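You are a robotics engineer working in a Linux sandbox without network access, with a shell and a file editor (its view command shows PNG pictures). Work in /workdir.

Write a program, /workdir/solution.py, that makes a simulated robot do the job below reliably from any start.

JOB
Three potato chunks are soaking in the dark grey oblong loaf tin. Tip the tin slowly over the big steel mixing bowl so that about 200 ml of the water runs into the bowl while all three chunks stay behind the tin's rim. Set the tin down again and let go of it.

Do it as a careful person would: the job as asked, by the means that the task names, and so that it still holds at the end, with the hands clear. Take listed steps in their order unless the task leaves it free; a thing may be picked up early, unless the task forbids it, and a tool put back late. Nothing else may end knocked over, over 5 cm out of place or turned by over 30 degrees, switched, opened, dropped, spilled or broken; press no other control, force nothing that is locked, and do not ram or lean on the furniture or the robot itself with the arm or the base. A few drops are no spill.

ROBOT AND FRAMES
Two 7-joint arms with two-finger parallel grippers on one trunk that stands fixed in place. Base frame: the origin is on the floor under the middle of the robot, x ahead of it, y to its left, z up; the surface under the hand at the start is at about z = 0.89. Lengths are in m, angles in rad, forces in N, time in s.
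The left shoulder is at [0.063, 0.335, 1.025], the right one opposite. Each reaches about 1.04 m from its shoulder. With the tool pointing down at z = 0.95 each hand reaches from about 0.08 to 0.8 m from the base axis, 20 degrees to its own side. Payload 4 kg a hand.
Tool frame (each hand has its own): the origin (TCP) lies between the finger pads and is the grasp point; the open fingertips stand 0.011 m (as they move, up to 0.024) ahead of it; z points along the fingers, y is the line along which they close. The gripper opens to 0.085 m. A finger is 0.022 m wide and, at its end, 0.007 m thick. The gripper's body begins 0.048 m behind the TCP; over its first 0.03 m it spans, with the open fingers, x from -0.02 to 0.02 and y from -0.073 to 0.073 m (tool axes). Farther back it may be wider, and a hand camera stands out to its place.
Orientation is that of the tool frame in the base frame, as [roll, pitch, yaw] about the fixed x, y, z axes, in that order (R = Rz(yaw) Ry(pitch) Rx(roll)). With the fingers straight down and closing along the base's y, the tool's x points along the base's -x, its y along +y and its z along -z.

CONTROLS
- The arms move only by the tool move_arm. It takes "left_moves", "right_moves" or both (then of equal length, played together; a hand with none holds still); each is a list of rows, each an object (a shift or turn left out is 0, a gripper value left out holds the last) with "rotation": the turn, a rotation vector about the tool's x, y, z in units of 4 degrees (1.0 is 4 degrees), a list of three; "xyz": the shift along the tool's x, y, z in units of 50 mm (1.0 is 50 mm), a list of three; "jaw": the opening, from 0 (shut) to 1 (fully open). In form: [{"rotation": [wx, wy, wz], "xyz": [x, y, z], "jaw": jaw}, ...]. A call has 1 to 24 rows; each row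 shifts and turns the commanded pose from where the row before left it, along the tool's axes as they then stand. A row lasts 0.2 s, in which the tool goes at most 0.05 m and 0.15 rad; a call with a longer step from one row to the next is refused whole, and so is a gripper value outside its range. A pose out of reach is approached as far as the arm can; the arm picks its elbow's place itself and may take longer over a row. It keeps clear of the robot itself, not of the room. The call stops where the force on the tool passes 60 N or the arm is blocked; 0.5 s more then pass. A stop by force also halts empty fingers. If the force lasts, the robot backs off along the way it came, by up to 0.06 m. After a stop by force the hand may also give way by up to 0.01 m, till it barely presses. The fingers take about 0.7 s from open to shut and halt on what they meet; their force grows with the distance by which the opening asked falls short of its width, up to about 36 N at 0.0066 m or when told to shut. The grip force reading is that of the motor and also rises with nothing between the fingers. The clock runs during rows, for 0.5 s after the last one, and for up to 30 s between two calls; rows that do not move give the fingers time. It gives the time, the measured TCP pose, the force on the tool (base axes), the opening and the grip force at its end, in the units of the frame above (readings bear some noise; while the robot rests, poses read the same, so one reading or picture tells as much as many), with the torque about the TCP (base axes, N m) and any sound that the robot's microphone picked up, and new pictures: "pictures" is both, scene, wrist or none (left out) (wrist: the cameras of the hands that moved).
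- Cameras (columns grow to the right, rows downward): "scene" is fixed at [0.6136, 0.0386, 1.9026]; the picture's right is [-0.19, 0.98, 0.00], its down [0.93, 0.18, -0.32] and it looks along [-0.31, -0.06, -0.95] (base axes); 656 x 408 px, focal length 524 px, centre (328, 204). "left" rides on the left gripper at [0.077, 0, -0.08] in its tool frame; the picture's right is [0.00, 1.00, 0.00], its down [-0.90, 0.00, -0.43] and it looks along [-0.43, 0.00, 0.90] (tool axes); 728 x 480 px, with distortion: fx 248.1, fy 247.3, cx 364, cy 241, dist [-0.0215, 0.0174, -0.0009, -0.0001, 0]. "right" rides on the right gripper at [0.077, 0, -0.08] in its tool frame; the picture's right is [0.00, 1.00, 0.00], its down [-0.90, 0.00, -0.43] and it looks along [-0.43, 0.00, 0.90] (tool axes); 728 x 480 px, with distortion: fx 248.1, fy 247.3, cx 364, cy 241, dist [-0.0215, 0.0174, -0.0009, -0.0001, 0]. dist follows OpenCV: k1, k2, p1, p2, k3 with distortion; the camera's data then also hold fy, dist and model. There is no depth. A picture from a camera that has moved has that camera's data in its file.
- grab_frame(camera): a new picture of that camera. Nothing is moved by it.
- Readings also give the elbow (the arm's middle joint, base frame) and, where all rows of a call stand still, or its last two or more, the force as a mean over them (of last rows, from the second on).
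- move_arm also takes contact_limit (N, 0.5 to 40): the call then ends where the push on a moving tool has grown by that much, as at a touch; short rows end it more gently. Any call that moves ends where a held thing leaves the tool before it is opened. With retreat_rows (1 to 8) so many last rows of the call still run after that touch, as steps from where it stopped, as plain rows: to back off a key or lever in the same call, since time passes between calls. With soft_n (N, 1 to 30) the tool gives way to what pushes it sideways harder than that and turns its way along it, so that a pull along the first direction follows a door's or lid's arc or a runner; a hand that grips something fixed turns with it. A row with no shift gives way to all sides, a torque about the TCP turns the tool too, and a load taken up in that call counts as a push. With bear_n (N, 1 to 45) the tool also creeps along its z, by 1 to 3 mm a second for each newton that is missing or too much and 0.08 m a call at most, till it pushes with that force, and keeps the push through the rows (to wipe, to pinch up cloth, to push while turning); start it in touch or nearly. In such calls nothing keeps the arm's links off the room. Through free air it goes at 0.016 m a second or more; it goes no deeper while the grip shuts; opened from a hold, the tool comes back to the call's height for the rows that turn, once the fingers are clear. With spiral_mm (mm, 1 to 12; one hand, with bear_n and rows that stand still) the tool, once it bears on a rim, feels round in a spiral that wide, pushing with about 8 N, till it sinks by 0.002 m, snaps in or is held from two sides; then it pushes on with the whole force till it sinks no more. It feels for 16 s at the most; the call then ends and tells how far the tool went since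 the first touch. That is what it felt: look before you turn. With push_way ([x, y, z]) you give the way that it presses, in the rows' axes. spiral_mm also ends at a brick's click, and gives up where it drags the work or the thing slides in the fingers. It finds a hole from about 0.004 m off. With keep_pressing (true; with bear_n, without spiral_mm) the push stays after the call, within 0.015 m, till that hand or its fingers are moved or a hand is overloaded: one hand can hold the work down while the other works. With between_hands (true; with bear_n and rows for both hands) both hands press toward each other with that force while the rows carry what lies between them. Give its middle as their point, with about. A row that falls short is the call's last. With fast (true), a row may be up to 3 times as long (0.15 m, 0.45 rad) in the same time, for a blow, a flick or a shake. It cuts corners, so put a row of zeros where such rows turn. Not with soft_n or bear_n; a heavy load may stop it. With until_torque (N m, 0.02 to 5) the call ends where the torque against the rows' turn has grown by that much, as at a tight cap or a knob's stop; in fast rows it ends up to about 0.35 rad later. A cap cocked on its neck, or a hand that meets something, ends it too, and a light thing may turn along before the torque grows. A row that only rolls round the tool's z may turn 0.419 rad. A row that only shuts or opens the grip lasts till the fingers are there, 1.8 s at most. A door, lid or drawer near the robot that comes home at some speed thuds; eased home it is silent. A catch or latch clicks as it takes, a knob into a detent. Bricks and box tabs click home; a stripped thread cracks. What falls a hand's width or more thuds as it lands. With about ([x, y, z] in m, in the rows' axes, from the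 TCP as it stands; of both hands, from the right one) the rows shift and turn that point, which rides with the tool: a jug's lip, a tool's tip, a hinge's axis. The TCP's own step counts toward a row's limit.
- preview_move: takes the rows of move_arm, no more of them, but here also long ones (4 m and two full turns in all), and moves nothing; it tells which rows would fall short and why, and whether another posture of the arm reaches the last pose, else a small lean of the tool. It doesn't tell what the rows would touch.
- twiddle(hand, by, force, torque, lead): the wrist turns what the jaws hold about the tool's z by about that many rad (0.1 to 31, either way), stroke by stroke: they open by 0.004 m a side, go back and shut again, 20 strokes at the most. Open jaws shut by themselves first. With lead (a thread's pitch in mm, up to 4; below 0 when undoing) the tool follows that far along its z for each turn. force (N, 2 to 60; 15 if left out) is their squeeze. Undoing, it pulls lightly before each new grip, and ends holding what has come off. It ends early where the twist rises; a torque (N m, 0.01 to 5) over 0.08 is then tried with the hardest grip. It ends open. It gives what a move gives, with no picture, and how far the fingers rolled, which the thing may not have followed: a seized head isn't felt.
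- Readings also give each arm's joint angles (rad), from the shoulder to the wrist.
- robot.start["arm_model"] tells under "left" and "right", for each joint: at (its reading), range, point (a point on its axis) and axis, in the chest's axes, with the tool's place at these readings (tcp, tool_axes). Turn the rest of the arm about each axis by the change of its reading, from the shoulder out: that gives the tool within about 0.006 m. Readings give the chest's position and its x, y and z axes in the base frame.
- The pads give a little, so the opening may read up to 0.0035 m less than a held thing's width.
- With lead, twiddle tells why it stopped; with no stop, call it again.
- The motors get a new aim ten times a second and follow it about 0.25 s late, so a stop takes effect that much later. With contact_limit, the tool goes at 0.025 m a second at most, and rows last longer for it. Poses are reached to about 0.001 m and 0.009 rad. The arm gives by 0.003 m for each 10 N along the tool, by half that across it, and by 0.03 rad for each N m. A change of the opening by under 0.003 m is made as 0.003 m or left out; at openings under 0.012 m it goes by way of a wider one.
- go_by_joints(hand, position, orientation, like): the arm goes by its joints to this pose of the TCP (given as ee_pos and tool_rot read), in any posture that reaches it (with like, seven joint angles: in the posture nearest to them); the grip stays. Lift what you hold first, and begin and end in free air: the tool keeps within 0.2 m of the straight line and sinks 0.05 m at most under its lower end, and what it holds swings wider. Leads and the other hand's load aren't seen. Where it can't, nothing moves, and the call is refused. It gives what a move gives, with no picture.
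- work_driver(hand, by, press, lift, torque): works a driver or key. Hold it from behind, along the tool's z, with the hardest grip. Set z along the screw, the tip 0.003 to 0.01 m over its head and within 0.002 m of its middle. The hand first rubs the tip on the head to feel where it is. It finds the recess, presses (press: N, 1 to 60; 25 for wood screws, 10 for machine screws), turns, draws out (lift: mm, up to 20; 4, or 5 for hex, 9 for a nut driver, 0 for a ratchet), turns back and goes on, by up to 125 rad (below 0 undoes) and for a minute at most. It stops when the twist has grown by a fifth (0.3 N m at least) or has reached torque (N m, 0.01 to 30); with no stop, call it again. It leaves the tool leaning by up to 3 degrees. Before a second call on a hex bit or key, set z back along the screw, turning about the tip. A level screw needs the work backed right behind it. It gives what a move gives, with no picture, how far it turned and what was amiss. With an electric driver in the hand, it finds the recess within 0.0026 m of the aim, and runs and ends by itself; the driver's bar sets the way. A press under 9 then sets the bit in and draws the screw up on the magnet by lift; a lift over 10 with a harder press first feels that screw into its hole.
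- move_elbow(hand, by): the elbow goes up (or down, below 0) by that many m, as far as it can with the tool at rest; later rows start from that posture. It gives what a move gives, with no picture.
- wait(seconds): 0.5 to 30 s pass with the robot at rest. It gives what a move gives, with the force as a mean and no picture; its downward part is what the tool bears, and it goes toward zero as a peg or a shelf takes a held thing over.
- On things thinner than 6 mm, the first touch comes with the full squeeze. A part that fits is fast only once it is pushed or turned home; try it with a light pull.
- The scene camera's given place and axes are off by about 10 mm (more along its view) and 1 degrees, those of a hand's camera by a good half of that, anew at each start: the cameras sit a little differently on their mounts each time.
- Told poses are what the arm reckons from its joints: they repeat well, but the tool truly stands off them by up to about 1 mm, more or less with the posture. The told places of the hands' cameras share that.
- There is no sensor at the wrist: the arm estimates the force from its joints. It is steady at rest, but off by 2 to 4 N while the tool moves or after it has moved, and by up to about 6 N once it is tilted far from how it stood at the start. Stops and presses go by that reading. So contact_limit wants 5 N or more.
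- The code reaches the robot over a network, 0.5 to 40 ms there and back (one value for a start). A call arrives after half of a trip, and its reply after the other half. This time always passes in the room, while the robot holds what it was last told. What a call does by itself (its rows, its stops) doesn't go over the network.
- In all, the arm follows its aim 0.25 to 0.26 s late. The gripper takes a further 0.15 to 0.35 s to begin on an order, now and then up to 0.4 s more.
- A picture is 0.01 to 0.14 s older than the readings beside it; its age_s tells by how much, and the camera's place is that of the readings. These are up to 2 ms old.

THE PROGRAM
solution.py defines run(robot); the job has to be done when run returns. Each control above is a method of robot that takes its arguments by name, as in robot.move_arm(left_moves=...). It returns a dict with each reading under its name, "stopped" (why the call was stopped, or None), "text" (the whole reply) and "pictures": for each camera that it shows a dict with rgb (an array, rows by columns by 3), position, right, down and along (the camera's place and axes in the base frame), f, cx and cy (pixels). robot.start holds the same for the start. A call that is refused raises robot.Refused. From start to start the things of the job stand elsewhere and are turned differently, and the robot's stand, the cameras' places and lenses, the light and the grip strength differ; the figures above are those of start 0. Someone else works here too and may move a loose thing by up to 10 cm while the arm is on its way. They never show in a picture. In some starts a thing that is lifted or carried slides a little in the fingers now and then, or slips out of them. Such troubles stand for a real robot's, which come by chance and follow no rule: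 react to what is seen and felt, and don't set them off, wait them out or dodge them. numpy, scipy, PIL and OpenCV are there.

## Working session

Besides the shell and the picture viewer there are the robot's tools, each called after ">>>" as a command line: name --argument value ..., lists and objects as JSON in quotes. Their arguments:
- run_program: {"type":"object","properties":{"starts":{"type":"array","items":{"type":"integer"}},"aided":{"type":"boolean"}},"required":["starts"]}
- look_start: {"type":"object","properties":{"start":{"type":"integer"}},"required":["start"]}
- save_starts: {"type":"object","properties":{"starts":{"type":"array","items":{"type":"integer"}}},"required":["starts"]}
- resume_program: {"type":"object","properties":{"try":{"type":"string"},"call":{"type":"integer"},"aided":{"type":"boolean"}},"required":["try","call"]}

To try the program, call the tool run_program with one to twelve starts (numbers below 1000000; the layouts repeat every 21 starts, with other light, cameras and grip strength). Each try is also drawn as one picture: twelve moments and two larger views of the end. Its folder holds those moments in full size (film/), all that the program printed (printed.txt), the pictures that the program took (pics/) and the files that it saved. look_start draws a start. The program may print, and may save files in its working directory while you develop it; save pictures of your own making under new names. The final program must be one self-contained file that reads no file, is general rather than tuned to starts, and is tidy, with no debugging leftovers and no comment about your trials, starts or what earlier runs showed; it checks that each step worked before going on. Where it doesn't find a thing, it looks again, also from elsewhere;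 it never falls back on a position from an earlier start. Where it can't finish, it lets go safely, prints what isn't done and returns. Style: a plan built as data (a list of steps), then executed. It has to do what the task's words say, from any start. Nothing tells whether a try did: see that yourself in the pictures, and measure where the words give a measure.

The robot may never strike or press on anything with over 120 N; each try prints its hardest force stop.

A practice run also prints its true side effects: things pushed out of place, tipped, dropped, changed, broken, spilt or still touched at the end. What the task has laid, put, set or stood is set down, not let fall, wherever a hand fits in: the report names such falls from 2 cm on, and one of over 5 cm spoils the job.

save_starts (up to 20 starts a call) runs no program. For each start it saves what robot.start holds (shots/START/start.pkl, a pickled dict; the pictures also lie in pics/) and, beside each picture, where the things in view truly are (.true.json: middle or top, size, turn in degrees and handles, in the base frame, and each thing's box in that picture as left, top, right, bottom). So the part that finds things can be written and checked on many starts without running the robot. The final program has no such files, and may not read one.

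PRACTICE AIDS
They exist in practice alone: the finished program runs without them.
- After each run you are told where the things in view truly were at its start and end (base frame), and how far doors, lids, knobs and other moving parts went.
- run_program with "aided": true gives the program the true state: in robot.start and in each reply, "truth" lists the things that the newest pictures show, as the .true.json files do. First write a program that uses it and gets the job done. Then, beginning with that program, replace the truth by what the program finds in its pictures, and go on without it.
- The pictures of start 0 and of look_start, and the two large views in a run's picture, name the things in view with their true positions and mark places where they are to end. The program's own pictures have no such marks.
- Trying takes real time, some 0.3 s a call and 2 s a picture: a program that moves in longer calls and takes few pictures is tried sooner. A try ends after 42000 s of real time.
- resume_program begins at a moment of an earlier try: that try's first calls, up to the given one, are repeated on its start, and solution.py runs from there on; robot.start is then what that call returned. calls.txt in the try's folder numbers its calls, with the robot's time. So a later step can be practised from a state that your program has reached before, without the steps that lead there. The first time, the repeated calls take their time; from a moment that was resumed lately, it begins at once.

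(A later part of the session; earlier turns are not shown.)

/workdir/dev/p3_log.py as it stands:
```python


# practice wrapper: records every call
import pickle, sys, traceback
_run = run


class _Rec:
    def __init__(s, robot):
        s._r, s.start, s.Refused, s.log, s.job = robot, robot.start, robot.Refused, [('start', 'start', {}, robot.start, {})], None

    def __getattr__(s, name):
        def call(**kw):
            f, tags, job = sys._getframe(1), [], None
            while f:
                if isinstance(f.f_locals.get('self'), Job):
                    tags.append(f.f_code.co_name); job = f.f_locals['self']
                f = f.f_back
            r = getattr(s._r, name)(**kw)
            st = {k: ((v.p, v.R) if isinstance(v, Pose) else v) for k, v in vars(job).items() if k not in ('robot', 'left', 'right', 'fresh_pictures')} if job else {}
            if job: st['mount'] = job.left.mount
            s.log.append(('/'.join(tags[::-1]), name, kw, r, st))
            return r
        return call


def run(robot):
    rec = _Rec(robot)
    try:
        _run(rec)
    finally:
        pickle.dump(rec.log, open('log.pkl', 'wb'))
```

```bash
cd /workdir; ls; ls dev; wc -l dev/p1_vision.py dev/p2_job.py dev/p3_log.py; cat dev/build.sh
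```

```text
dev
pics
runs
shots
solution.py
start0
br.py
build.sh
e1.py
e2.py
e3.py
e4.py
e5.py
e6.py
final.py
g1.py
g2.py
g3.py
g4.py
g5.py
g6.py
gv.pkl
gv.py
held.py
ih.py
l1.png
lib.py
m.png
m2.png
ml.py
mont.py
o0
o1
p1_flat.py
p1_vision.py
p2_job.py
p2_old.py
p3_log.py
r1.png
rl.py
rv.py
s1.png
s2.png
sheet.py
t1.py
t2.py
t3.py
t4.py
t5.py
t6.py
t7.py
u1.py
u2.py
u3.py
u4.py
u5.py
u6.py
u7.py
u8.py
v1.py
v2.py
vis.py
x3.pkl
z.png
zoom.py
  458 dev/p1_vision.py
  419 dev/p2_job.py
   32 dev/p3_log.py
  909 total
#!/bin/bash
cd /workdir; cat dev/p1_vision.py dev/p2_job.py > dev/final.py
if [ "$1" = log ]; then cat dev/final.py dev/p3_log.py > solution.py; else cp dev/final.py solution.py; fi
python -c "import sys;sys.path.insert(0,'/workdir');import solution"
```

```bash
cd /workdir; cat dev/p2_job.py
```

```text
# ---------------------------------------------------------------- moving

class Setback(Exception):
    """A step did not work. `resume` names the step to go on from; without one the job is given up."""

    def __init__(self, why, resume=None):
        super().__init__(why)
        self.resume = resume


FREE = (0.035, 7.0)      # the most that one row shifts (m) and turns (degrees)
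LOADED = (0.018, 2.0)
RAISED = (0.012, 1.0)
MOST_ROWS = 24


class Arm:
    def __init__(self, robot, side):
        self.robot, self.side = robot, side
        self.mount = np.zeros(6)
        self.read(robot.start)
        self.lens = self.pose.inverse() * View(robot.start["pictures"][side]).told

    def read(self, reply):
        turned = Rotation.from_euler("xyz", reply[f"{self.side}_tool_rot"]).as_matrix()
        self.pose = Pose(np.asarray(reply[f"{self.side}_ee_pos"], float), turned)
        self.width = reply[f"{self.side}_width"]
        return reply["stopped"] if "stopped" in reply else None

    def send(self, rows, **options):
        return self.read(self.robot.move_arm(**{f"{self.side}_moves": rows}, **options))

    def follow(self, path, pace, jaw=None, **options):
        """Go along path(0..1), starting and ending softly. Returns why it was stopped, or None."""
        samples = [self.pose] + [path(share) for share in np.linspace(0, 1, 13)[1:]]
        length = np.sum([a.gap(b) for a, b in zip(samples, samples[1:])], axis=0)
        needed = max(2, np.max(length / pace) * np.pi / 2)
        legs = int(np.ceil(needed / MOST_ROWS))
        count = int(np.ceil(needed / legs))
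        for leg in range(legs):
            rows, last = [], self.pose
            for eased in (1 - np.cos(np.pi * np.arange(1, count + 1) / count)) / 2:
                pose = path((leg + eased) / legs)
                step, last = last.inverse() * pose, pose
                rows.append({"xyz": (step.p / 0.05).tolist(),
                             "rotation": (Rotation.from_matrix(step.R).as_rotvec(degrees=True) / 4).tolist()})
            if jaw is not None:
                rows[0]["jaw"] = jaw
            stopped = self.send(rows, **options)
            if stopped:
                return stopped
        return None

    def move(self, target, pace=FREE, **options):
        start = self.pose
        return self.follow(lambda share: start.towards(target, share), pace, **options)

    def reach(self, target, **options):
        """Go to a pose through free air."""
        stopped = self.move(target, **options)
        if stopped or self.pose.gap(target)[0] > 0.03:
            raise Setback(f"the {self.side} hand did not get to its place ({stopped or 'out of reach'})", "find")

    def set_jaw(self, opening):
        self.send([{"jaw": opening}])

    def rest(self, seconds):
        self.read(self.robot.wait(seconds=seconds))

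    def look(self, settle=0.8):
        if settle:
            self.rest(settle)
        return View(self.robot.grab_frame(camera=self.side)["pictures"][self.side], self.mount)

    def look_from(self, eye, at, top):
        """Take a picture from the point `eye`, with the direction `top` upward in it."""
        along = unit(at - eye)
        right = unit(np.cross(along, top))
        self.reach(Pose(eye, np.column_stack([right, np.cross(along, right), along])) * self.lens.inverse(), jaw=1.0)
        return self.look()


# ---------------------------------------------------------------- the way of pouring

# The tin pours over its near right corner and points away from the right hand's camera.
POUR_YAW = 25
POUR_AXIS = np.array([np.sin(np.radians(15)), -np.cos(np.radians(15)), 0])
LIP_PLACE = np.array([-0.005, -0.02, 0])
STEEPEST = 40
CARRY_HEIGHT = 0.17
UNDERSIDE = np.vstack([rectangle(np.add(cavity_half(z), 0.005), 0, z, 0.01)[0] for z in (0, 0.02, 0.04)])

# The corner is a notched weir: its flow goes with the 2.5th power of the water that stands over the lip.
HOLD_SECONDS = 6
DRAIN = 3.6e-4 * (HOLD_SECONDS + 1.5)


def tipped(degrees):
    return turn(UP, POUR_YAW) @ turn(POUR_AXIS, degrees)


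def tilt_keeping(ml):
    """The tilt at which the tin holds that much."""
    ml = np.clip(ml, volume_kept(tipped(STEEPEST)), volume_kept(tipped(0)))
    return brentq(lambda degrees: volume_kept(tipped(degrees)) - ml, 0, STEEPEST, xtol=0.01)


def excess_for(ml):
    """The ml that have to stand over the lip for that much to run out during one hold."""
    return brentq(lambda excess: excess - (excess ** -1.5 + DRAIN) ** (-2 / 3) - max(ml, 1), 1, 2000)


def pouring_pose(bowl, degrees):
    """The tipped tin with its lip over the bowl, as low as its underside clears the rim and the counter's things."""
    R = tipped(degrees)
    points = (UNDERSIDE - LIP) @ R.T + LIP_PLACE
    lowest = np.interp(np.hypot(points[:, 0], points[:, 1]), [0.09, 0.105, 0.16, 0.22],
                       [BOWL_HEIGHT - 0.025, BOWL_HEIGHT + 0.024, BOWL_HEIGHT + 0.024, CARRY_HEIGHT])
    lip = np.append((bowl.p + LIP_PLACE)[:2], COUNTER_Z + np.max(lowest - points[:, 2]))
    return Pose(lip - R @ LIP, R)


# ---------------------------------------------------------------- the job

WANTED_ML = 200
NEAR_ML = 10             # pouring ends this near to the wanted amount
ABOUT_ML = 25            # the job counts as done this near to it
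MOST_MISJUDGED_ML = 35   # how far the sight of the bowl may overrule the tin's tilt

# The left hand pinches the tin's left wall deep under the rim, leaning so that the tin hangs level.
GRIP = Pose(np.array([-0.02, 0.054, 0.036]), turn([1, 0, 0], -13.5) @ np.diag([1.0, -1.0, -1.0]))
GRIP_JAW = 0.3
GRIP_WIDTHS = (0.003, 0.016)
STAND_OFF = [0, 0, -0.08, 0, 0, 0]
LEAST_SWING = 1.5


class Job:
    """The left hand handles the tin. The right hand's camera watches the bowl and the held tin."""

    def __init__(self, robot):
        self.robot = robot
        self.left, self.right = Arm(robot, "left"), Arm(robot, "right")
        self.fresh_pictures = robot.start["pictures"]
        self.tin = self.bowl = None
        self.home = None         # where the tin was taken from
        self.grasp = None        # the tin's pose in the hand, while it is held
        self.tilt = 0.0
        self.water = None        # ml in the tin and the bowl together
        self.poured = 0.0
        self.chunk_areas = []

    # -- looking

    def survey_views(self):
        pictures, self.fresh_pictures = self.fresh_pictures, {}
        for camera in ("left", "right", "scene"):
            if camera in pictures:
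                yield View(pictures[camera])
        for x, y in ((0.45, 0.2), (0.42, 0.35), (0.6, 0.25)):
            self.clear_hand()
            yield self.left.look_from(np.array([x, y, 1.36]), np.array([x, y - 0.1, COUNTER_Z]), [0, -1, 0])
            yield View(self.robot.grab_frame(camera="scene")["pictures"]["scene"])

    def find(self):
        tin = bowl = None
        for view in self.survey_views():
            tin, bowl = tin or find_tin(view), bowl or find_bowl(view)
            if tin and bowl:
                self.tin, self.bowl = on_counter(*tin.p[:2], tin.yaw), bowl
                return
        raise Setback("the bowl is not to be seen" if tin else "the tin is not to be seen standing")

    def watch(self):
        for _ in range(4):
            foot = on_counter(*self.bowl.p[:2])
            bowl = find_bowl(self.right.look_from(foot([-0.04, -0.14, 0.39]), foot([0, 0.06, 0.04]), [0, 1, 0]))
            if bowl is None:
                break
            self.bowl = bowl
            if np.linalg.norm((bowl.p - foot.p)[:2]) < 0.025:
                return
        raise Setback("the bowl is not where it was", "find")

    def bowl_stayed(self, view):
        bowl = find_bowl(view)
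        return bowl is not None and np.linalg.norm((bowl.p - self.bowl.p)[:2]) < 0.012

    def tin_stayed(self, seen_before, share_before):
        seen, share = fit_tin(self.right.look(0), seen_before)
        return share > 0.6 * share_before and seen.gap(seen_before)[0] < 0.008

    def inspect_tin(self):
        """Look into the standing tin from two sides. Returns the ml in it and the area of its chunks."""
        for aside in (0, 0.015, -0.015, 0):
            views, sightings = [], []
            for top in (-self.tin.R[:, 1], self.tin.R[:, 0]):
                views.append(self.left.look_from(self.tin([aside, aside, 0.255]), self.tin.p, top))
                sightings.append(find_tin(views[-1]))
                if sightings[-1] is None:
                    raise Setback("the tin is not where it was", "find")
            shift, self.tin = self.tin.gap(sightings[-1])[0], on_counter(*sightings[-1].p[:2], sightings[-1].yaw)
            agreed = calibrate(views, sightings)
            levels = list(map(water_level, views, sightings))
            if agreed and shift < 0.04 and None not in levels and np.ptp(levels) < 0.0015:
                self.left.mount, self.tin = agreed
                return volume_below(UP, np.mean(levels)), max(map(chunk_area, views, sightings))
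        raise Setback("the water in the tin cannot be measured")

    def gauge(self):
        in_tin, area = self.inspect_tin()
        self.chunk_areas.append(area)
        if self.water and self.poured:
            self.poured = max(self.water - in_tin, 0.0)
        else:
            self.water = in_tin + self.poured

    def track_tin(self, settle=0.8):
        """Look at the held tin, and set it right if it has swung in the fingers. Returns the view."""
        for step_back in (0, 0.02):
            if step_back:
                self.right.reach(self.right.pose.shifted(step_back * UP))
            view = self.right.look(settle)
            self.left.rest(0.5)
            self.feel_tin()
            swing = find_swing(view, self.left.pose, self.grasp)
            if step_back:
                self.right.reach(self.right.pose.shifted(-step_back * UP))
            if swing is not None:
                break
        if swing is not None and abs(swing) > LEAST_SWING:
            print(f"The tin has swung by {abs(swing):.0f} degrees in the fingers.")
            intended = self.tin
            self.grasp = Pose(np.zeros(3), turn([0, 1, 0], swing)) * self.grasp
            self.feel_tin()
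            self.bring_to(intended, (0.004, 0.5))
        return view

    # -- handling

    def feel_tin(self):
        """Make sure that the tin's wall is still between the fingers, and reckon its pose from the hand's."""
        if self.left.width < GRIP_WIDTHS[0]:
            self.let_go()
            self.water = None
            raise Setback("the tin slipped out of the fingers", "find")
        self.tin = self.left.pose * self.grasp

    def bring(self, path, pace):
        """Take the held tin along path(0..1)."""
        hand = self.grasp.inverse()
        stopped = self.left.follow(lambda share: path(share) * hand, pace)
        self.feel_tin()
        if stopped or self.tin.gap(path(1))[0] > 0.015:
            raise Setback(f"the tin did not get to its place ({stopped or 'out of reach'})", "find")

    def bring_to(self, target, pace=LOADED):
        start = self.tin
        self.bring(lambda share: start.towards(target, share), pace)

    def tip(self, degrees, rate):
        """Tip the tin about its lip, by at most `rate` degrees a second."""
        start, self.tilt = self.tilt, max(degrees, 0.0)
        self.bring(lambda share: pouring_pose(self.bowl, start + share * (self.tilt - start)), (0.01, rate / 5))

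    def lower(self, spot):
        """Let the held tin down over a spot till something bears it. Returns its height over the counter."""
        for height, pace in ((0.018, (0.004, 1)), (-0.01, (0.002, 1))):
            stopped = self.left.move(spot.shifted(height * UP) * self.grasp.inverse(), pace, contact_limit=9)
            if stopped:
                break
        self.feel_tin()
        return self.tin.p[2] - COUNTER_Z

    def grip(self):
        hand = self.tin * GRIP
        sighting = match_tin(self.right.look(0), [self.tin])
        self.left.reach(hand.nudged(STAND_OFF), jaw=GRIP_JAW)
        if not self.tin_stayed(*sighting):
            raise Setback("the tin has been moved", "gauge")
        if not self.left.move(hand, (0.005, 1), contact_limit=10) and self.tin_stayed(*sighting):
            self.left.set_jaw(0.0)
        if not GRIP_WIDTHS[0] < self.left.width < GRIP_WIDTHS[1]:
            self.let_go()
            raise Setback("the fingers did not shut on the tin's wall", "gauge")
        self.home, self.grasp = self.tin, self.left.pose.inverse() * self.tin

    def lift(self):
        for height in (0.02, CARRY_HEIGHT):
            self.bring_to(self.home.shifted(height * UP), RAISED)

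    def carry(self):
        for _ in range(4):
            self.watch()
            self.bring_to(pouring_pose(self.bowl, 0))
            if self.bowl_stayed(self.track_tin()):
                return
            self.bring_to(self.home.shifted(CARRY_HEIGHT * UP))
        raise Setback("the bowl does not stay under the tin")

    def hold_back(self, kept, rate):
        """Tilt the tin just short of where that many ml run over, and look at it and the calm bowl."""
        self.tip(tilt_keeping(kept) - 2.5, rate)
        view = self.track_tin(settle=3)
        if not self.bowl_stayed(view):
            raise Setback("the bowl has been moved", "watch")
        return view

    def pour(self):
        """Pour in ever smaller helpings, and learn from the bowl how far the tilt misjudges each."""
        misjudged = 0.0
        self.hold_back(self.water - self.poured, 5)
        for _ in range(5):
            missing = WANTED_ML - self.poured
            if missing < NEAR_ML:
                return
            helping = min(missing, 0.65 * missing + 14)
            in_tin = self.water - self.poured
            self.tip(tilt_keeping(in_tin - misjudged - excess_for(helping)), 1)
            self.left.rest(HOLD_SECONDS)
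            hand, grasp = self.left.pose, self.grasp
            self.poured += helping
            in_bowl = pool_volume(self.hold_back(in_tin - misjudged - helping, 2), self.bowl)
            if in_bowl is not None:
                kept = max(volume_kept((hand * held).R) for held in (grasp, self.grasp))
                misjudged = in_tin - kept - excess_for(in_bowl - (self.poured - helping))
                misjudged, self.poured = np.clip(misjudged, -MOST_MISJUDGED_ML, MOST_MISJUDGED_ML), in_bowl

    def level(self):
        if self.tilt:
            self.tip(0, 6)
            self.left.rest(2)

    def set_down(self):
        """Set the tin where it stood, or beside that place if something is in the way."""
        away = unit((self.home.p - self.bowl.p) * [1, 1, 0])
        for shift in (0, 0.04, 0.08):
            spot = self.home.shifted(shift * away)
            if np.linalg.norm((spot(TIN_RIM[0]) - self.bowl.p)[:, :2], axis=1).min() < BOWL_RADIUS + 0.01:
                continue
            self.bring_to(spot.shifted(CARRY_HEIGHT * UP))
            self.bring_to(spot.shifted(0.04 * UP), RAISED)
            self.track_tin()
            if self.lower(spot) < 0.02:
                self.tin = spot
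                return
        raise Setback("the tin did not come down on the counter")

    def let_go(self):
        self.grasp, self.tilt = None, 0.0
        self.left.set_jaw(GRIP_JAW)
        self.left.move(self.left.pose.nudged(STAND_OFF))

    def confirm(self):
        self.gauge()
        print(f"By the tin's level, {self.poured:.0f} ml have been poured.")
        if self.chunk_areas[-1] < 0.7 * self.chunk_areas[0]:
            raise Setback("a chunk seems to be missing from the tin")
        if self.poured > WANTED_ML + ABOUT_ML:
            raise Setback("that is too much")
        if self.poured < WANTED_ML - ABOUT_ML:
            raise Setback("that is too little", "grip")

    def clear_hand(self):
        self.left.move(self.left.pose.shifted(max(0, 1.15 - self.left.pose.p[2]) * UP))

    def put_back(self):
        """Set a held tin down and let go of it, whatever step has failed."""
        try:
            if self.grasp:
                self.level()
                self.set_down()
        except (Setback, self.robot.Refused):
            if self.grasp:
                self.left.move(on_counter(*self.tin.p[:2], self.tin.yaw) * self.grasp.inverse(),
                               (0.004, 1), contact_limit=9)
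        if self.grasp:
            self.let_go()


PLAN = [
    ("find", "find the tin and the bowl", Job.find),
    ("watch", "get a view into the bowl", Job.watch),
    ("gauge", "measure the water in the tin", Job.gauge),
    ("grip", "grip the tin's wall", Job.grip),
    ("lift", "lift the tin", Job.lift),
    ("carry", "carry the tin over the bowl", Job.carry),
    ("pour", f"pour {WANTED_ML} ml into the bowl", Job.pour),
    ("level", "tip the tin back", Job.level),
    ("set down", "set the tin down", Job.set_down),
    ("let go", "let go of the tin", Job.let_go),
    ("confirm", "confirm the amount and the chunks", Job.confirm),
    ("clear", "take the hand clear", Job.clear_hand),
]
MOST_SETBACKS = 6


def run(robot):
    job = Job(robot)
    names = [name for name, _, _ in PLAN]
    index = setbacks = 0
    while index < len(PLAN):
        name, _, step = PLAN[index]
        try:
            step(job)
            index += 1
        except (Setback, robot.Refused) as trouble:
            print(f"Step '{name}': {trouble}.")
            job.put_back()
            setbacks += 1
            resume = getattr(trouble, "resume", None)
            if resume is None or setbacks > MOST_SETBACKS:
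                job.clear_hand()
                print("Not done: " + "; ".join(words for _, words, _ in PLAN[index:-1]) + ".")
                return
            index = names.index(resume)
    print("Done.")
```

```bash
cd /workdir; cat dev/p1_vision.py
```

```text
"""Pour about 200 ml of water from the loaf tin into the mixing bowl and keep the chunks in the tin."""

from dataclasses import dataclass

import cv2
import numpy as np
from scipy.ndimage import gaussian_filter, gaussian_filter1d, map_coordinates
from scipy.optimize import brentq, least_squares
from scipy.spatial.transform import Rotation

COUNTER_Z = 0.89
UP = np.array([0.0, 0.0, 1.0])

# The tin, in its own frame: origin under its middle, x along its length. Half sizes in m.
TIN_HEIGHT = 0.070
RIM_OUTER = (0.125, 0.065)
RIM_INNER = (0.117, 0.057)
FLOOR_HALF = (0.0965, 0.0466)
FLOOR_Z = 0.002

BOWL_HEIGHT = 0.124
BOWL_RADIUS = 0.129


# ---------------------------------------------------------------- poses

def turn(axis, degrees):
    return Rotation.from_rotvec(np.radians(degrees) * np.asarray(axis, float)).as_matrix()


def unit(v):
    return v / np.linalg.norm(v, axis=-1, keepdims=True)


@dataclass
class Pose:
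    p: np.ndarray
    R: np.ndarray

    def __call__(self, points):
        return np.asarray(points) @ self.R.T + self.p

    def __mul__(self, other):
        return Pose(self(other.p), self.R @ other.R)

    def inverse(self):
        return Pose(-self.R.T @ self.p, self.R.T)

    def shifted(self, by):
        return Pose(self.p + by, self.R)

    def nudged(self, six):
        """This pose after a shift and a turn along its own axes."""
        return self * Pose(np.asarray(six[:3]), Rotation.from_rotvec(six[3:]).as_matrix())

    def gap(self, other):
        """Distance (m) and angle (degrees) to another pose."""
        angle = Rotation.from_matrix(self.R.T @ other.R).magnitude()
        return np.linalg.norm(other.p - self.p), np.degrees(angle)

    def towards(self, other, share):
        spin = Rotation.from_matrix(self.R.T @ other.R).as_rotvec()
        return Pose(self.p + share * (other.p - self.p), self.R @ Rotation.from_rotvec(share * spin).as_matrix())

    @property
    def yaw(self):
        return np.degrees(np.arctan2(self.R[1, 0], self.R[0, 0]))

    @property
    def tilt(self):
        return np.degrees(np.arccos(np.clip(self.R[2, 2], -1, 1)))


def on_counter(x, y, yaw=0.0):
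    return Pose(np.array([x, y, COUNTER_Z]), turn(UP, yaw))


# ---------------------------------------------------------------- pictures

class View:
    """A picture with its camera. `mount` corrects the camera's told place."""

    def __init__(self, picture, mount=np.zeros(6)):
        self.picture = picture
        self.rgb = np.ascontiguousarray(picture["rgb"])
        grey = self.rgb.astype(np.float32).mean(axis=2)
        self.grey = gaussian_filter(grey, 0.7)
        u, _, vt = np.linalg.svd(np.column_stack([picture[k] for k in ("right", "down", "along")]))
        self.told = Pose(np.asarray(picture["position"], float), u @ vt)
        self.camera = self.told.nudged(mount)

    def project(self, points):
        c = (points - self.camera.p) @ self.camera.R
        depth = np.maximum(c[..., 2], 1e-3)
        x, y = np.clip(c[..., 0] / depth, -3, 3), np.clip(c[..., 1] / depth, -3, 3)
        pic = self.picture
        if pic.get("dist") is not None:
            k1, k2, p1, p2, k3 = pic["dist"]
            r2 = x * x + y * y
            gain = 1 + r2 * (k1 + r2 * (k2 + r2 * k3))
            x, y = (x * gain + 2 * p1 * x * y + p2 * (r2 + 2 * x * x),
                    y * gain + p1 * (r2 + 2 * y * y) + 2 * p2 * x * y)
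        return np.stack([pic["cx"] + pic["f"] * x, pic["cy"] + pic.get("fy", pic["f"]) * y], axis=-1)

    def shows(self, pixels, margin=3):
        height, width = self.grey.shape
        return np.all((pixels > margin) & (pixels < np.array([width, height]) - 1 - margin), axis=-1)

    def sample(self, pixels, image=None, order=1):
        image = self.grey if image is None else image
        return map_coordinates(image, [pixels[..., 1], pixels[..., 0]], order=order, mode="nearest")

    def warp(self, points):
        """The colours seen at a grid of points, and which of these lie in the picture."""
        pixels = self.project(points).astype(np.float32)
        return cv2.remap(self.rgb, pixels[..., 0], pixels[..., 1], cv2.INTER_LINEAR), self.shows(pixels)

    def edges(self, points, tangents, reach):
        """The strongest edge across an outline at each point: (found, pixel, direction across)."""
        pixels = self.project(points)
        ahead = self.project(points + 1e-3 * tangents) - pixels
        across = unit(np.column_stack([ahead[:, 1], -ahead[:, 0]]) + 1e-9)
        steps = np.arange(-reach, reach + 0.01, 0.25)
        along = unit(ahead + 1e-9)
        line = pixels[:, None] + steps[None, :, None] * across[:, None]
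        profile = sum(self.sample(line + k * along[:, None]) for k in (-1.5, 0, 1.5)) / 3
        slope = np.abs(gaussian_filter1d(profile, 2.0, axis=1, order=1, mode="nearest")) / 0.25
        best = np.clip(slope.argmax(axis=1), 1, len(steps) - 2)
        left, peak, right = (slope[np.arange(len(best)), best + k] for k in (-1, 0, 1))
        found = (np.abs(steps[best]) < reach - 0.6) & (peak > 1.5) & self.shows(pixels, reach + 2)
        offset = steps[best] + 0.125 * (right - left) / np.maximum(2 * peak - left - right, 1e-6)
        return found, pixels + np.where(found, offset, 0)[:, None] * across, across


def plane_grid(xs, ys, z):
    return np.stack(np.broadcast_arrays(xs[:, None], ys[None, :], z), axis=-1)


def rectangle(half, corner, z, spacing=0.004):
    """Points on the straight parts of a rounded rectangle, with their directions and side numbers."""
    points, tangents, sides = [], [], []
    for side, (axis, sign) in enumerate([(1, 1), (1, -1), (0, 1), (0, -1)]):
        extent = half[1 - axis] - corner
        run = np.linspace(-extent, extent, int(2 * extent / spacing) + 1)
        p = np.full((len(run), 3), float(z))
        p[:, axis], p[:, 1 - axis] = sign * half[axis], run
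        points.append(p)
        tangents.append(np.tile(np.eye(3)[1 - axis], (len(run), 1)))
        sides.append(np.full(len(run), side))
    return np.vstack(points), np.vstack(tangents), np.concatenate(sides)


def circle(radius, z, count=120):
    angle = np.linspace(0, 2 * np.pi, count, endpoint=False)
    points = np.column_stack([radius * np.cos(angle), radius * np.sin(angle), np.full(count, z)])
    return points, np.column_stack([-np.sin(angle), np.cos(angle), np.zeros(count)]), np.arange(count) * 4 // count


def joined(*outlines):
    return tuple(np.concatenate(parts) for parts in zip(*outlines))


TIN_RIM = joined(rectangle(RIM_INNER, 0.012, TIN_HEIGHT), rectangle(RIM_OUTER, 0.018, TIN_HEIGHT - 0.001))
BOWL_RIM = circle(BOWL_RADIUS, BOWL_HEIGHT)


def fit_outline(view, outline, place, spread, reaches):
    """Fit an outline to the edges in a view.

    `place(x)` gives the thing's pose for the unknowns x, which are expected within `spread` of zero.
    Returns x and which of the outline's points then lie on an edge.
    """
    points, tangents, _ = outline
    x = np.zeros(len(spread))
    for reach in reaches:
        pose = place(x)
        found, pixels, across = view.edges(pose(points), tangents @ pose.R.T, reach)

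        def misses(x):
            return ((view.project(place(x)(points)) - pixels) * across).sum(axis=1)

        def cost(x):
            miss = misses(x)[found] / max(0.4, reach / 5)
            return np.concatenate([np.sign(miss) * np.sqrt(np.log1p(miss ** 2)), x / spread])

        x = least_squares(cost, x, x_scale=spread, max_nfev=25).x
    return x, found & (np.abs(misses(x)) < 0.45 * reach)


# ---------------------------------------------------------------- finding the tin and the bowl

GRID = 0.002
GRID_X = np.arange(0.15, 0.90, GRID)
GRID_Y = np.arange(-0.55, 0.55, GRID)
DEPTH_DOUBT = 0.036


def seeming_levels(view, z):
    """The heights at which a level z may seem to lie, as a camera's told place is unsure along its view."""
    step = 0.025 * (view.camera.p[2] - z)
    count = int(np.ceil(DEPTH_DOUBT / step))
    return z + step * np.arange(-count, count + 1)


def edge_map(view, z):
    """The picture laid on the level z: its gradients (each shorter than 1), its greyness and its first cell's place."""
    colours, visible = view.warp(plane_grid(GRID_X, GRID_Y, z))
    column, row, width, height = cv2.boundingRect(visible.astype(np.uint8)) if visible.any() else (0, 0, 9, 9)
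    part = np.s_[row:row + height, column:column + width]
    logs = np.log(colours[part].astype(np.float32) + 15)
    gradient = np.stack([gaussian_filter(logs.mean(axis=2), 1.0, order=order) for order in ((1, 0), (0, 1))], axis=-1)
    gradient *= (visible[part] / (np.linalg.norm(gradient, axis=-1) + 0.03))[..., None]
    tint = cv2.dilate(cv2.blur(np.ptp(logs, axis=2), (3, 3)), np.ones((5, 5), np.uint8))
    return gradient, np.clip((0.7 - tint) / 0.3, 0, 1), np.array([GRID_X[row], GRID_Y[column]])


def chunk_mask(colours):
    r, g, b = np.moveaxis(colours.astype(np.float32), -1, 0)
    return (g > 0.76 * r) & (g < 1.1 * r) & (b < 0.72 * g) & (g > 70)


def chunk_area(view, tin):
    """The area (m^2) of potato colour seen inside the tin."""
    step = 0.001
    floor = plane_grid(np.arange(-0.112, 0.112, step), np.arange(-0.052, 0.052, step), 0.025)
    colours, visible = view.warp(tin(floor))
    grey = np.median(colours.reshape(-1, 3), axis=0) + 1.0
    return np.count_nonzero(chunk_mask(colours * (grey.mean() / grey)) & visible) * step ** 2


def search_tin(view, z):
    """Rough poses, with scores, at which four grey rim edges show on the level z."""
    gradient, greyness, origin = edge_map(view, z)
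    gradient *= greyness[..., None]
    size = max(gradient.shape)
    middle = (np.array(gradient.shape[1::-1]) - 1) / 2
    guesses = []
    for yaw in np.arange(-90, 90, 3):
        c, s = np.cos(np.radians(yaw)), np.sin(np.radians(yaw))
        back = np.array([[c, s], [-s, c]])
        back = np.column_stack([back, middle - back @ [size / 2, size / 2]])
        turned = cv2.warpAffine(gradient, back, (size, size), flags=cv2.INTER_LINEAR | cv2.WARP_INVERSE_MAP)
        score = 1.0
        for axis, (u, v) in enumerate([(c, s), (-s, c)]):
            length = int(2 * (RIM_INNER[1 - axis] - 0.012) / GRID) | 1
            box, slack = ((length, 1), (3, 1)) if axis == 0 else ((1, length), (1, 3))
            across = cv2.addWeighted(turned[..., 0], u, turned[..., 1], v, 0)
            lines = cv2.dilate(np.abs(cv2.blur(across, box)), np.ones(slack, np.uint8))
            for sign in (1, -1):
                inner, outer = (np.roll(lines, sign * round(half[axis] / GRID), axis) for half in (RIM_INNER, RIM_OUTER))
                score = score * (inner + outer + 2 * np.minimum(inner, outer))
        row, column = np.unravel_index(score.argmax(), score.shape)
        place = origin + GRID * (back @ [column, row, 1])[::-1]
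        guesses.append((score[row, column], Pose(np.append(place, z - TIN_HEIGHT), turn(UP, yaw))))
    return guesses


def fit_tin(view, guess):
    """The tin's pose near a guess, and the share of the rim that then lies on edges."""
    spread = np.array([0.006, 0.006, 0.006, 0.012, 0.012, 0.04])
    x, hits = fit_outline(view, TIN_RIM, guess.nudged, spread, (3.5, 2.5, 2))
    sides = [hits[TIN_RIM[2] == side].mean() for side in range(4)]
    return guess.nudged(x), 0.75 * np.mean(sides) + 0.25 * min(sides)


def snap_tin(view, guess):
    """Scored poses, turned like the guess and at several distances, at which the eight rim edges show best."""
    eye, rim = view.camera.p, guess.nudged([0, 0, TIN_HEIGHT, 0, 0, 0])
    distance = np.linalg.norm(rim.p - eye)
    step = 0.0005
    blur = 0.6 * distance / view.picture["f"] / step
    across, shifts = np.arange(-0.19, 0.19, step), np.arange(-0.03, 0.03, step)
    scales = 1 / (1 + np.linspace(-1, 1, 72) * DEPTH_DOUBT / distance)
    scores, seen = 0, np.zeros((len(scales), 3))
    for axis in (0, 1):
        points = np.zeros((len(across), 30, 3))
        points[..., axis] = across[:, None]
        points[..., 1 - axis] = np.linspace(-1, 1, 30) * (RIM_INNER[1 - axis] - 0.018)
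        slope = gaussian_filter1d(view.sample(view.project(rim(points))), blur, axis=0, order=1) * blur
        darkening = -np.tanh(slope / 4).mean(axis=1) * np.sign(across)
        table = sum(np.interp(shifts + sign * half[axis] * scales[:, None], across, np.sqrt(edge))
                    for half, edge in ((RIM_INNER, np.abs(darkening)), (RIM_OUTER, np.maximum(darkening, -darkening / 2)))
                    for sign in (1, -1))
        scores, seen[:, axis] = scores + table.max(axis=1), shifts[table.argmax(axis=1)]
    shifts = eye + (rim(seen) - eye) / scales[:, None] - rim.p
    return [(score, guess.shifted(shift)) for score, shift in zip(scores, shifts)]


def best_apart(scored, apart, count):
    """The best of the scored poses, leaving out those near (m, degrees) to a better one."""
    chosen = []
    for _, pose in sorted(scored, key=lambda entry: -entry[0]):
        if not any(np.all(np.less(pose.gap(other), apart)) for other in chosen):
            chosen.append(pose)
        if len(chosen) == count:
            break
    return chosen


def match_tin(view, guesses):
    """The best fit of the rim near any of the guesses, and the share of it that lies on edges."""
    starts = best_apart([entry for guess in guesses for entry in snap_tin(view, guess)], (0.003, 3), 6)
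    return max((fit_tin(view, start) for start in starts), key=lambda fit: fit[1])


def find_tin(view):
    """The standing tin's pose as this view shows it, or None. It is the rim that has potato inside."""
    guesses = [guess for z in seeming_levels(view, COUNTER_Z + TIN_HEIGHT) for guess in search_tin(view, z)]
    best, best_share = None, 0.55
    for guess in best_apart(guesses, (0.02, 2), 8):
        if best_share < 0.8 and 0.0012 < chunk_area(view, guess) < 0.008:
            sight = guess([0, 0, TIN_HEIGHT]) - view.camera.p
            guess = guess.shifted(sight / sight[2] * (COUNTER_Z - guess.p[2]))
            yaws = np.radians(np.arange(-4.5, 4.6, 0.5))
            tin, share = match_tin(view, [guess.nudged([0, 0, 0, 0, 0, yaw]) for yaw in yaws])
            if share > best_share:
                best, best_share = tin, share
    return best


def find_swing(view, tool, grasp):
    """By how many degrees the held tin has swung about the fingers' closing line, or None if it isn't seen."""
    swings = np.radians(np.arange(-12, 12.1, 1))
    tin, share = match_tin(view, [tool.nudged([0, 0, 0, 0, swing, 0]) * grasp for swing in swings])
    return Rotation.from_matrix(tool.R.T @ tin.R @ grasp.R.T).as_rotvec(degrees=True)[1] if share > 0.55 else None


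def find_bowl(view):
    """The bowl's pose as this view shows it, or None. It is the only circle of that size."""
    gradient, _, origin = edge_map(view, COUNTER_Z + BOWL_HEIGHT)
    gx, gy = gradient[..., 0], gradient[..., 1]
    span = np.arange(-70, 71) * GRID
    radius, angle = np.hypot(span[:, None], span[None, :]), np.arctan2(span[None, :], span[:, None])
    ring = np.exp(-0.5 * ((radius - BOWL_RADIUS + 0.003) / 0.004) ** 2)
    ring /= ring.sum()
    score = sum(cv2.filter2D(channel, -1, np.float32(ring * weight), borderType=cv2.BORDER_CONSTANT)
                for channel, weight in ((gx * gx - gy * gy, np.cos(2 * angle)), (2 * gx * gy, np.sin(2 * angle))))
    i, j = np.unravel_index(score.argmax(), score.shape)
    return refine_bowl(view, on_counter(*(origin + GRID * np.array([i, j])))) if score[i, j] > 0.18 else None


def refine_bowl(view, guess):
    """The bowl's pose near a guess, or None. The rim's outer edge is the largest circle that fits."""
    sight = view.camera.p - guess([0, 0, BOWL_HEIGHT])
    spread = np.array([0.004, 0.004, 0.004])
    fits = []
    for nearer in np.arange(-0.06, 0.061, 0.02):
        start = guess.shifted(nearer * sight)
        x, hits = fit_outline(view, BOWL_RIM, start.shifted, spread, (3.5, 2))
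        fits.append((hits.mean(), start.shifted(x)))
    most = max(share for share, _ in fits)
    if most < 0.35:
        return None
    return max((pose for share, pose in fits if share > 0.8 * most), key=lambda pose: pose.p[2])


def calibrate(views, sightings):
    """The camera's mount and the tin's place that make sightings from several sides agree."""
    corners = np.array([[x * RIM_INNER[0], y * RIM_INNER[1], TIN_HEIGHT] for x in (1, -1) for y in (1, -1)])

    def cost(x):
        misses = [(view.told.nudged(x[:6]) * view.camera.inverse() * seen)(corners) - on_counter(*x[6:])(corners)
                  for view, seen in zip(views, sightings)]
        return np.concatenate([np.ravel(misses) / 0.001, x[:3] / 0.005, x[3:6] / 0.01])

    fit = least_squares(cost, [0] * 6 + [*sightings[-1].p[:2], sightings[-1].yaw])
    return (fit.x[:6], on_counter(*fit.x[6:])) if np.abs(fit.fun).max() < 5 else None


# ---------------------------------------------------------------- measuring the water

WATER_SHARE = 0.89      # of the space under the water's level; the chunks take up the rest


def cavity_half(z):
    """Half length and half width of the tin's inside at the height z."""
    share = np.asarray(z) / TIN_HEIGHT
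    return [floor + (rim - floor) * share for floor, rim in zip(FLOOR_HALF, RIM_INNER)]


def cavity_cells(size=0.002):
    axes = [np.arange(-half + size / 2, half, size) for half in RIM_INNER]
    x, y, z = np.meshgrid(*axes, np.arange(FLOOR_Z + size / 2, TIN_HEIGHT, size), indexing="ij")
    a, b = cavity_half(z)
    weight = np.clip((a - np.abs(x)) / size + 0.5, 0, 1) * np.clip((b - np.abs(y)) / size + 0.5, 0, 1)
    inside = weight > 0
    return np.column_stack([x[inside], y[inside], z[inside]]), WATER_SHARE * weight[inside] * size ** 3 * 1e6, size


CELLS, CELL_ML, CELL_SIZE = cavity_cells()
LIP = np.array([-RIM_INNER[0] + 0.002, -RIM_INNER[1] + 0.004, TIN_HEIGHT])
LIP_HEAD = 0.001


def volume_below(up, level):
    """The ml of water that the tin holds under a plane."""
    return float(CELL_ML @ np.clip((level - CELLS @ up) / CELL_SIZE + 0.5, 0, 1))


def volume_kept(R):
    """The ml that the tin, turned by R, holds behind its lip."""
    return volume_below(R[2], LIP @ R[2] + LIP_HEAD)


def water_tone(view):
    """An image in which water stands out from grey metal: it is lighter and a little greener."""
    r, g, b = np.moveaxis(np.log(view.rgb.astype(np.float32) + 10), -1, 0)
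    return gaussian_filter((r + g + b) / 3, 0.6), gaussian_filter((g + b) / 2 - r, 0.8)


def water_level(view, tin):
    """The height of the water's edge on the walls of the standing tin, or None."""
    light, green = water_tone(view)
    heights = np.arange(0.006, 0.060, 0.0002)
    half = cavity_half(heights[:, None])
    steps, weights = [], []
    for axis, sign in ((0, 1), (0, -1), (1, 1), (1, -1)):
        run = np.linspace(-1, 1, 41) * (half[1 - axis] - 0.014)
        wall = np.empty(run.shape + (3,))
        wall[..., axis], wall[..., 1 - axis], wall[..., 2] = sign * half[axis], run, heights[:, None]
        pixels = view.project(tin(wall))
        pitch = np.linalg.norm(pixels[-1, 20] - pixels[0, 20]) / len(heights)
        tone = view.sample(pixels, light + green, order=3)
        steps.append(np.median(-gaussian_filter1d(tone, 0.5 / pitch, axis=0, order=1, mode="nearest"), axis=1) / pitch)
        weights.append(pitch ** 2)
    steps, weights = np.array(steps), np.array(weights)
    agreement = np.log(np.clip(steps, 0.004, 0.08)).mean(axis=0)
    best = agreement.argmax()
    if agreement[best] < np.log(0.025):
        return None
    near = np.abs(heights - heights[best]) < 0.0025
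    weights = weights * np.clip(steps[:, near].max(axis=1), 0.001, 0.04)
    return float(np.average(heights[near][steps[:, near].argmax(axis=1)], weights=weights))


POOL_STEP = 0.00025
POOL_RADII = np.arange(0.052, 0.100, POOL_STEP)
POOL_DEPTHS = np.polyval([11, 0.83, 0], np.maximum(POOL_RADII - 0.056, 0))
POOL_ML = 1e6 * np.pi * np.cumsum(np.diff(POOL_DEPTHS, prepend=0) * POOL_RADII ** 2)


def pool_volume(view, bowl):
    """The ml in the bowl, from the circle at which the water's tint ends, or None if there is none."""
    angles = np.linspace(0, 2 * np.pi, 120, endpoint=False)
    outward = np.stack([np.cos(angles), np.sin(angles), 0 * angles], axis=-1)
    wall = POOL_RADII[:, None, None] * outward + (FLOOR_Z + POOL_DEPTHS)[:, None, None] * UP
    tint = view.sample(view.project(bowl(wall)), water_tone(view)[1])
    fading = -gaussian_filter1d(tint, 2.0, axis=0, order=1, mode="nearest") / POOL_STEP / 1000
    evidence = np.tanh(fading / 0.02)
    rows = np.arange(len(POOL_RADII))[:, None]
    best_score, best_row = 0.0, 0
    for dx in range(-14, 15):
        for dy in range(-14, 15):
            shifted = np.clip(rows + np.rint(outward @ [dx, dy, 0]).astype(int), 0, rows[-1])
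            scores = np.take_along_axis(evidence, shifted, axis=0).mean(axis=1) * (POOL_RADII > 0.060)
            if scores.max() > best_score:
                best_score, best_row = scores.max(), scores.argmax()
    return float(POOL_ML[best_row]) if best_score > 0.45 else None
```

```bash
cd /workdir/dev; cat rl.py; cat v2.py; cat p3_log.py; ls ../runs; ls ../runs/*011* | head -30
```

```text
import sys,pickle,glob; sys.path.insert(0,'/workdir/dev')
from final import *
np.set_printoptions(precision=1,suppress=True,linewidth=220)
def load(run): return pickle.load(open(glob.glob('/workdir/runs/%03d_start%s/log.pkl'%(int(run.split('_')[0]),run.split('_')[1] if '_' in run else '*'))[0],'rb'))
def tr(r,name='loaf tin'): return [t for t in r.get('truth') or [] if t['name']==name]
def pic(r): return list(r['pictures'].values())[0]
if __name__=='__main__':
    for i,(tag,name,kw,r,st) in enumerate(load(sys.argv[1])):
        s=f"{i:3d} {tag[-38:]:38s} {name[:4]}"
        if 'clock' in r: s+=f" t={r['clock']:.0f} L={np.array(r['left_ee_pos'])*1000} F={r['left_force']} w={r['left_width']*1000:.1f}"
        if name=='grab_frame':
            s+=' '+kw['camera']+str([(t['centre'],t['yaw'],t['tilt']) for t in tr(r)])
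            if st.get('tin') is not None: t=Pose(*st['tin']);s+=f" est {t([0,0,.035])*1000} {t.yaw:.1f} {t.tilt:.1f}"
        if r.get('stopped'): s+=' STOP '+str(r['stopped'])
        s+=''.join(f' {k}={r[k]}' for k in r if 'sound' in k or 'hear' in k or 'reach' in k)
        print(s)
from rl import *
def inhand(L,i):
    tag,name,kw,r,st=L[i];k=tr(r)
    if not k or st.get('grasp') is None: return ''
    t=Pose(*st['tin']);d=(np.array(k[0]['centre'])-t([0,0,.035]))*1000
    return f"dz{d[2]:.0f} t{k[0]['tilt']-t.tilt:.0f}"
for run in sys.argv[1:]:
    L=load(run);print('\n==',run,end='');last=''
    for i,(tag,name,kw,r,st) in enumerate(L):
        step=tag.split('/')[0]
        if tag=='grip' and name=='move_arm' and kw.get('left_moves')==[{'jaw':0.0}]:
            print(f"\n#{i} t={r['clock']:.0f} g={r['left_grasp_force']} w={r['left_width']*1000:.1f}",end=' ');last='grip';w=r['left_width']
        elif st.get('grasp') is not None:
            if step!=last: print('|',step[:4],end=' ');last=step
            if 'clock' in r and abs(r['left_width']-w)>.00015: w=r['left_width'];print(f"w={w*1000:.1f}",end=' ')
            if 'clock' in r and step=='lift': print(f"[z{r['left_ee_pos'][2]*1000:.0f} F{r['left_force'][2]:.0f}]",end=' ')
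            if name=='grab_frame': print('('+inhand(L,i)+')',end=' ')
            if r.get('stopped') and 'changed' not in r['stopped']: print('STOP',r['stopped'][:60],end=' ')


# practice wrapper: records every call
import pickle, sys, traceback
_run = run


class _Rec:
    def __init__(s, robot):
        s._r, s.start, s.Refused, s.log, s.job = robot, robot.start, robot.Refused, [('start', 'start', {}, robot.start, {})], None

    def __getattr__(s, name):
        def call(**kw):
            f, tags, job = sys._getframe(1), [], None
            while f:
                if isinstance(f.f_locals.get('self'), Job):
                    tags.append(f.f_code.co_name); job = f.f_locals['self']
                f = f.f_back
            r = getattr(s._r, name)(**kw)
            st = {k: ((v.p, v.R) if isinstance(v, Pose) else v) for k, v in vars(job).items() if k not in ('robot', 'left', 'right', 'fresh_pictures')} if job else {}
            if job: st['mount'] = job.left.mount
            s.log.append(('/'.join(tags[::-1]), name, kw, r, st))
            return r
        return call


def run(robot):
    rec = _Rec(robot)
    try:
        _run(rec)
    finally:
        pickle.dump(rec.log, open('log.pkl', 'wb'))
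002_start2
003_start2
004_start2
005_start2
006_start0
007_start1
007_start3
007_start4
007_start5
007_start6
007_start7
008_start3
009_start4
010_start0
010_start2
010_start3
011_start1
011_start10
011_start3
011_start5
011_start8
011_start9
../runs/011_start1:
calls.txt
film
film.png
log.pkl
pics
printed.txt
solution.py

../runs/011_start10:
calls.txt
film
film.png
log.pkl
pics
printed.txt
solution.py

../runs/011_start3:
calls.txt
film
film.png
log.pkl
pics
printed.txt
solution.py

../runs/011_start5:
calls.txt
film
```

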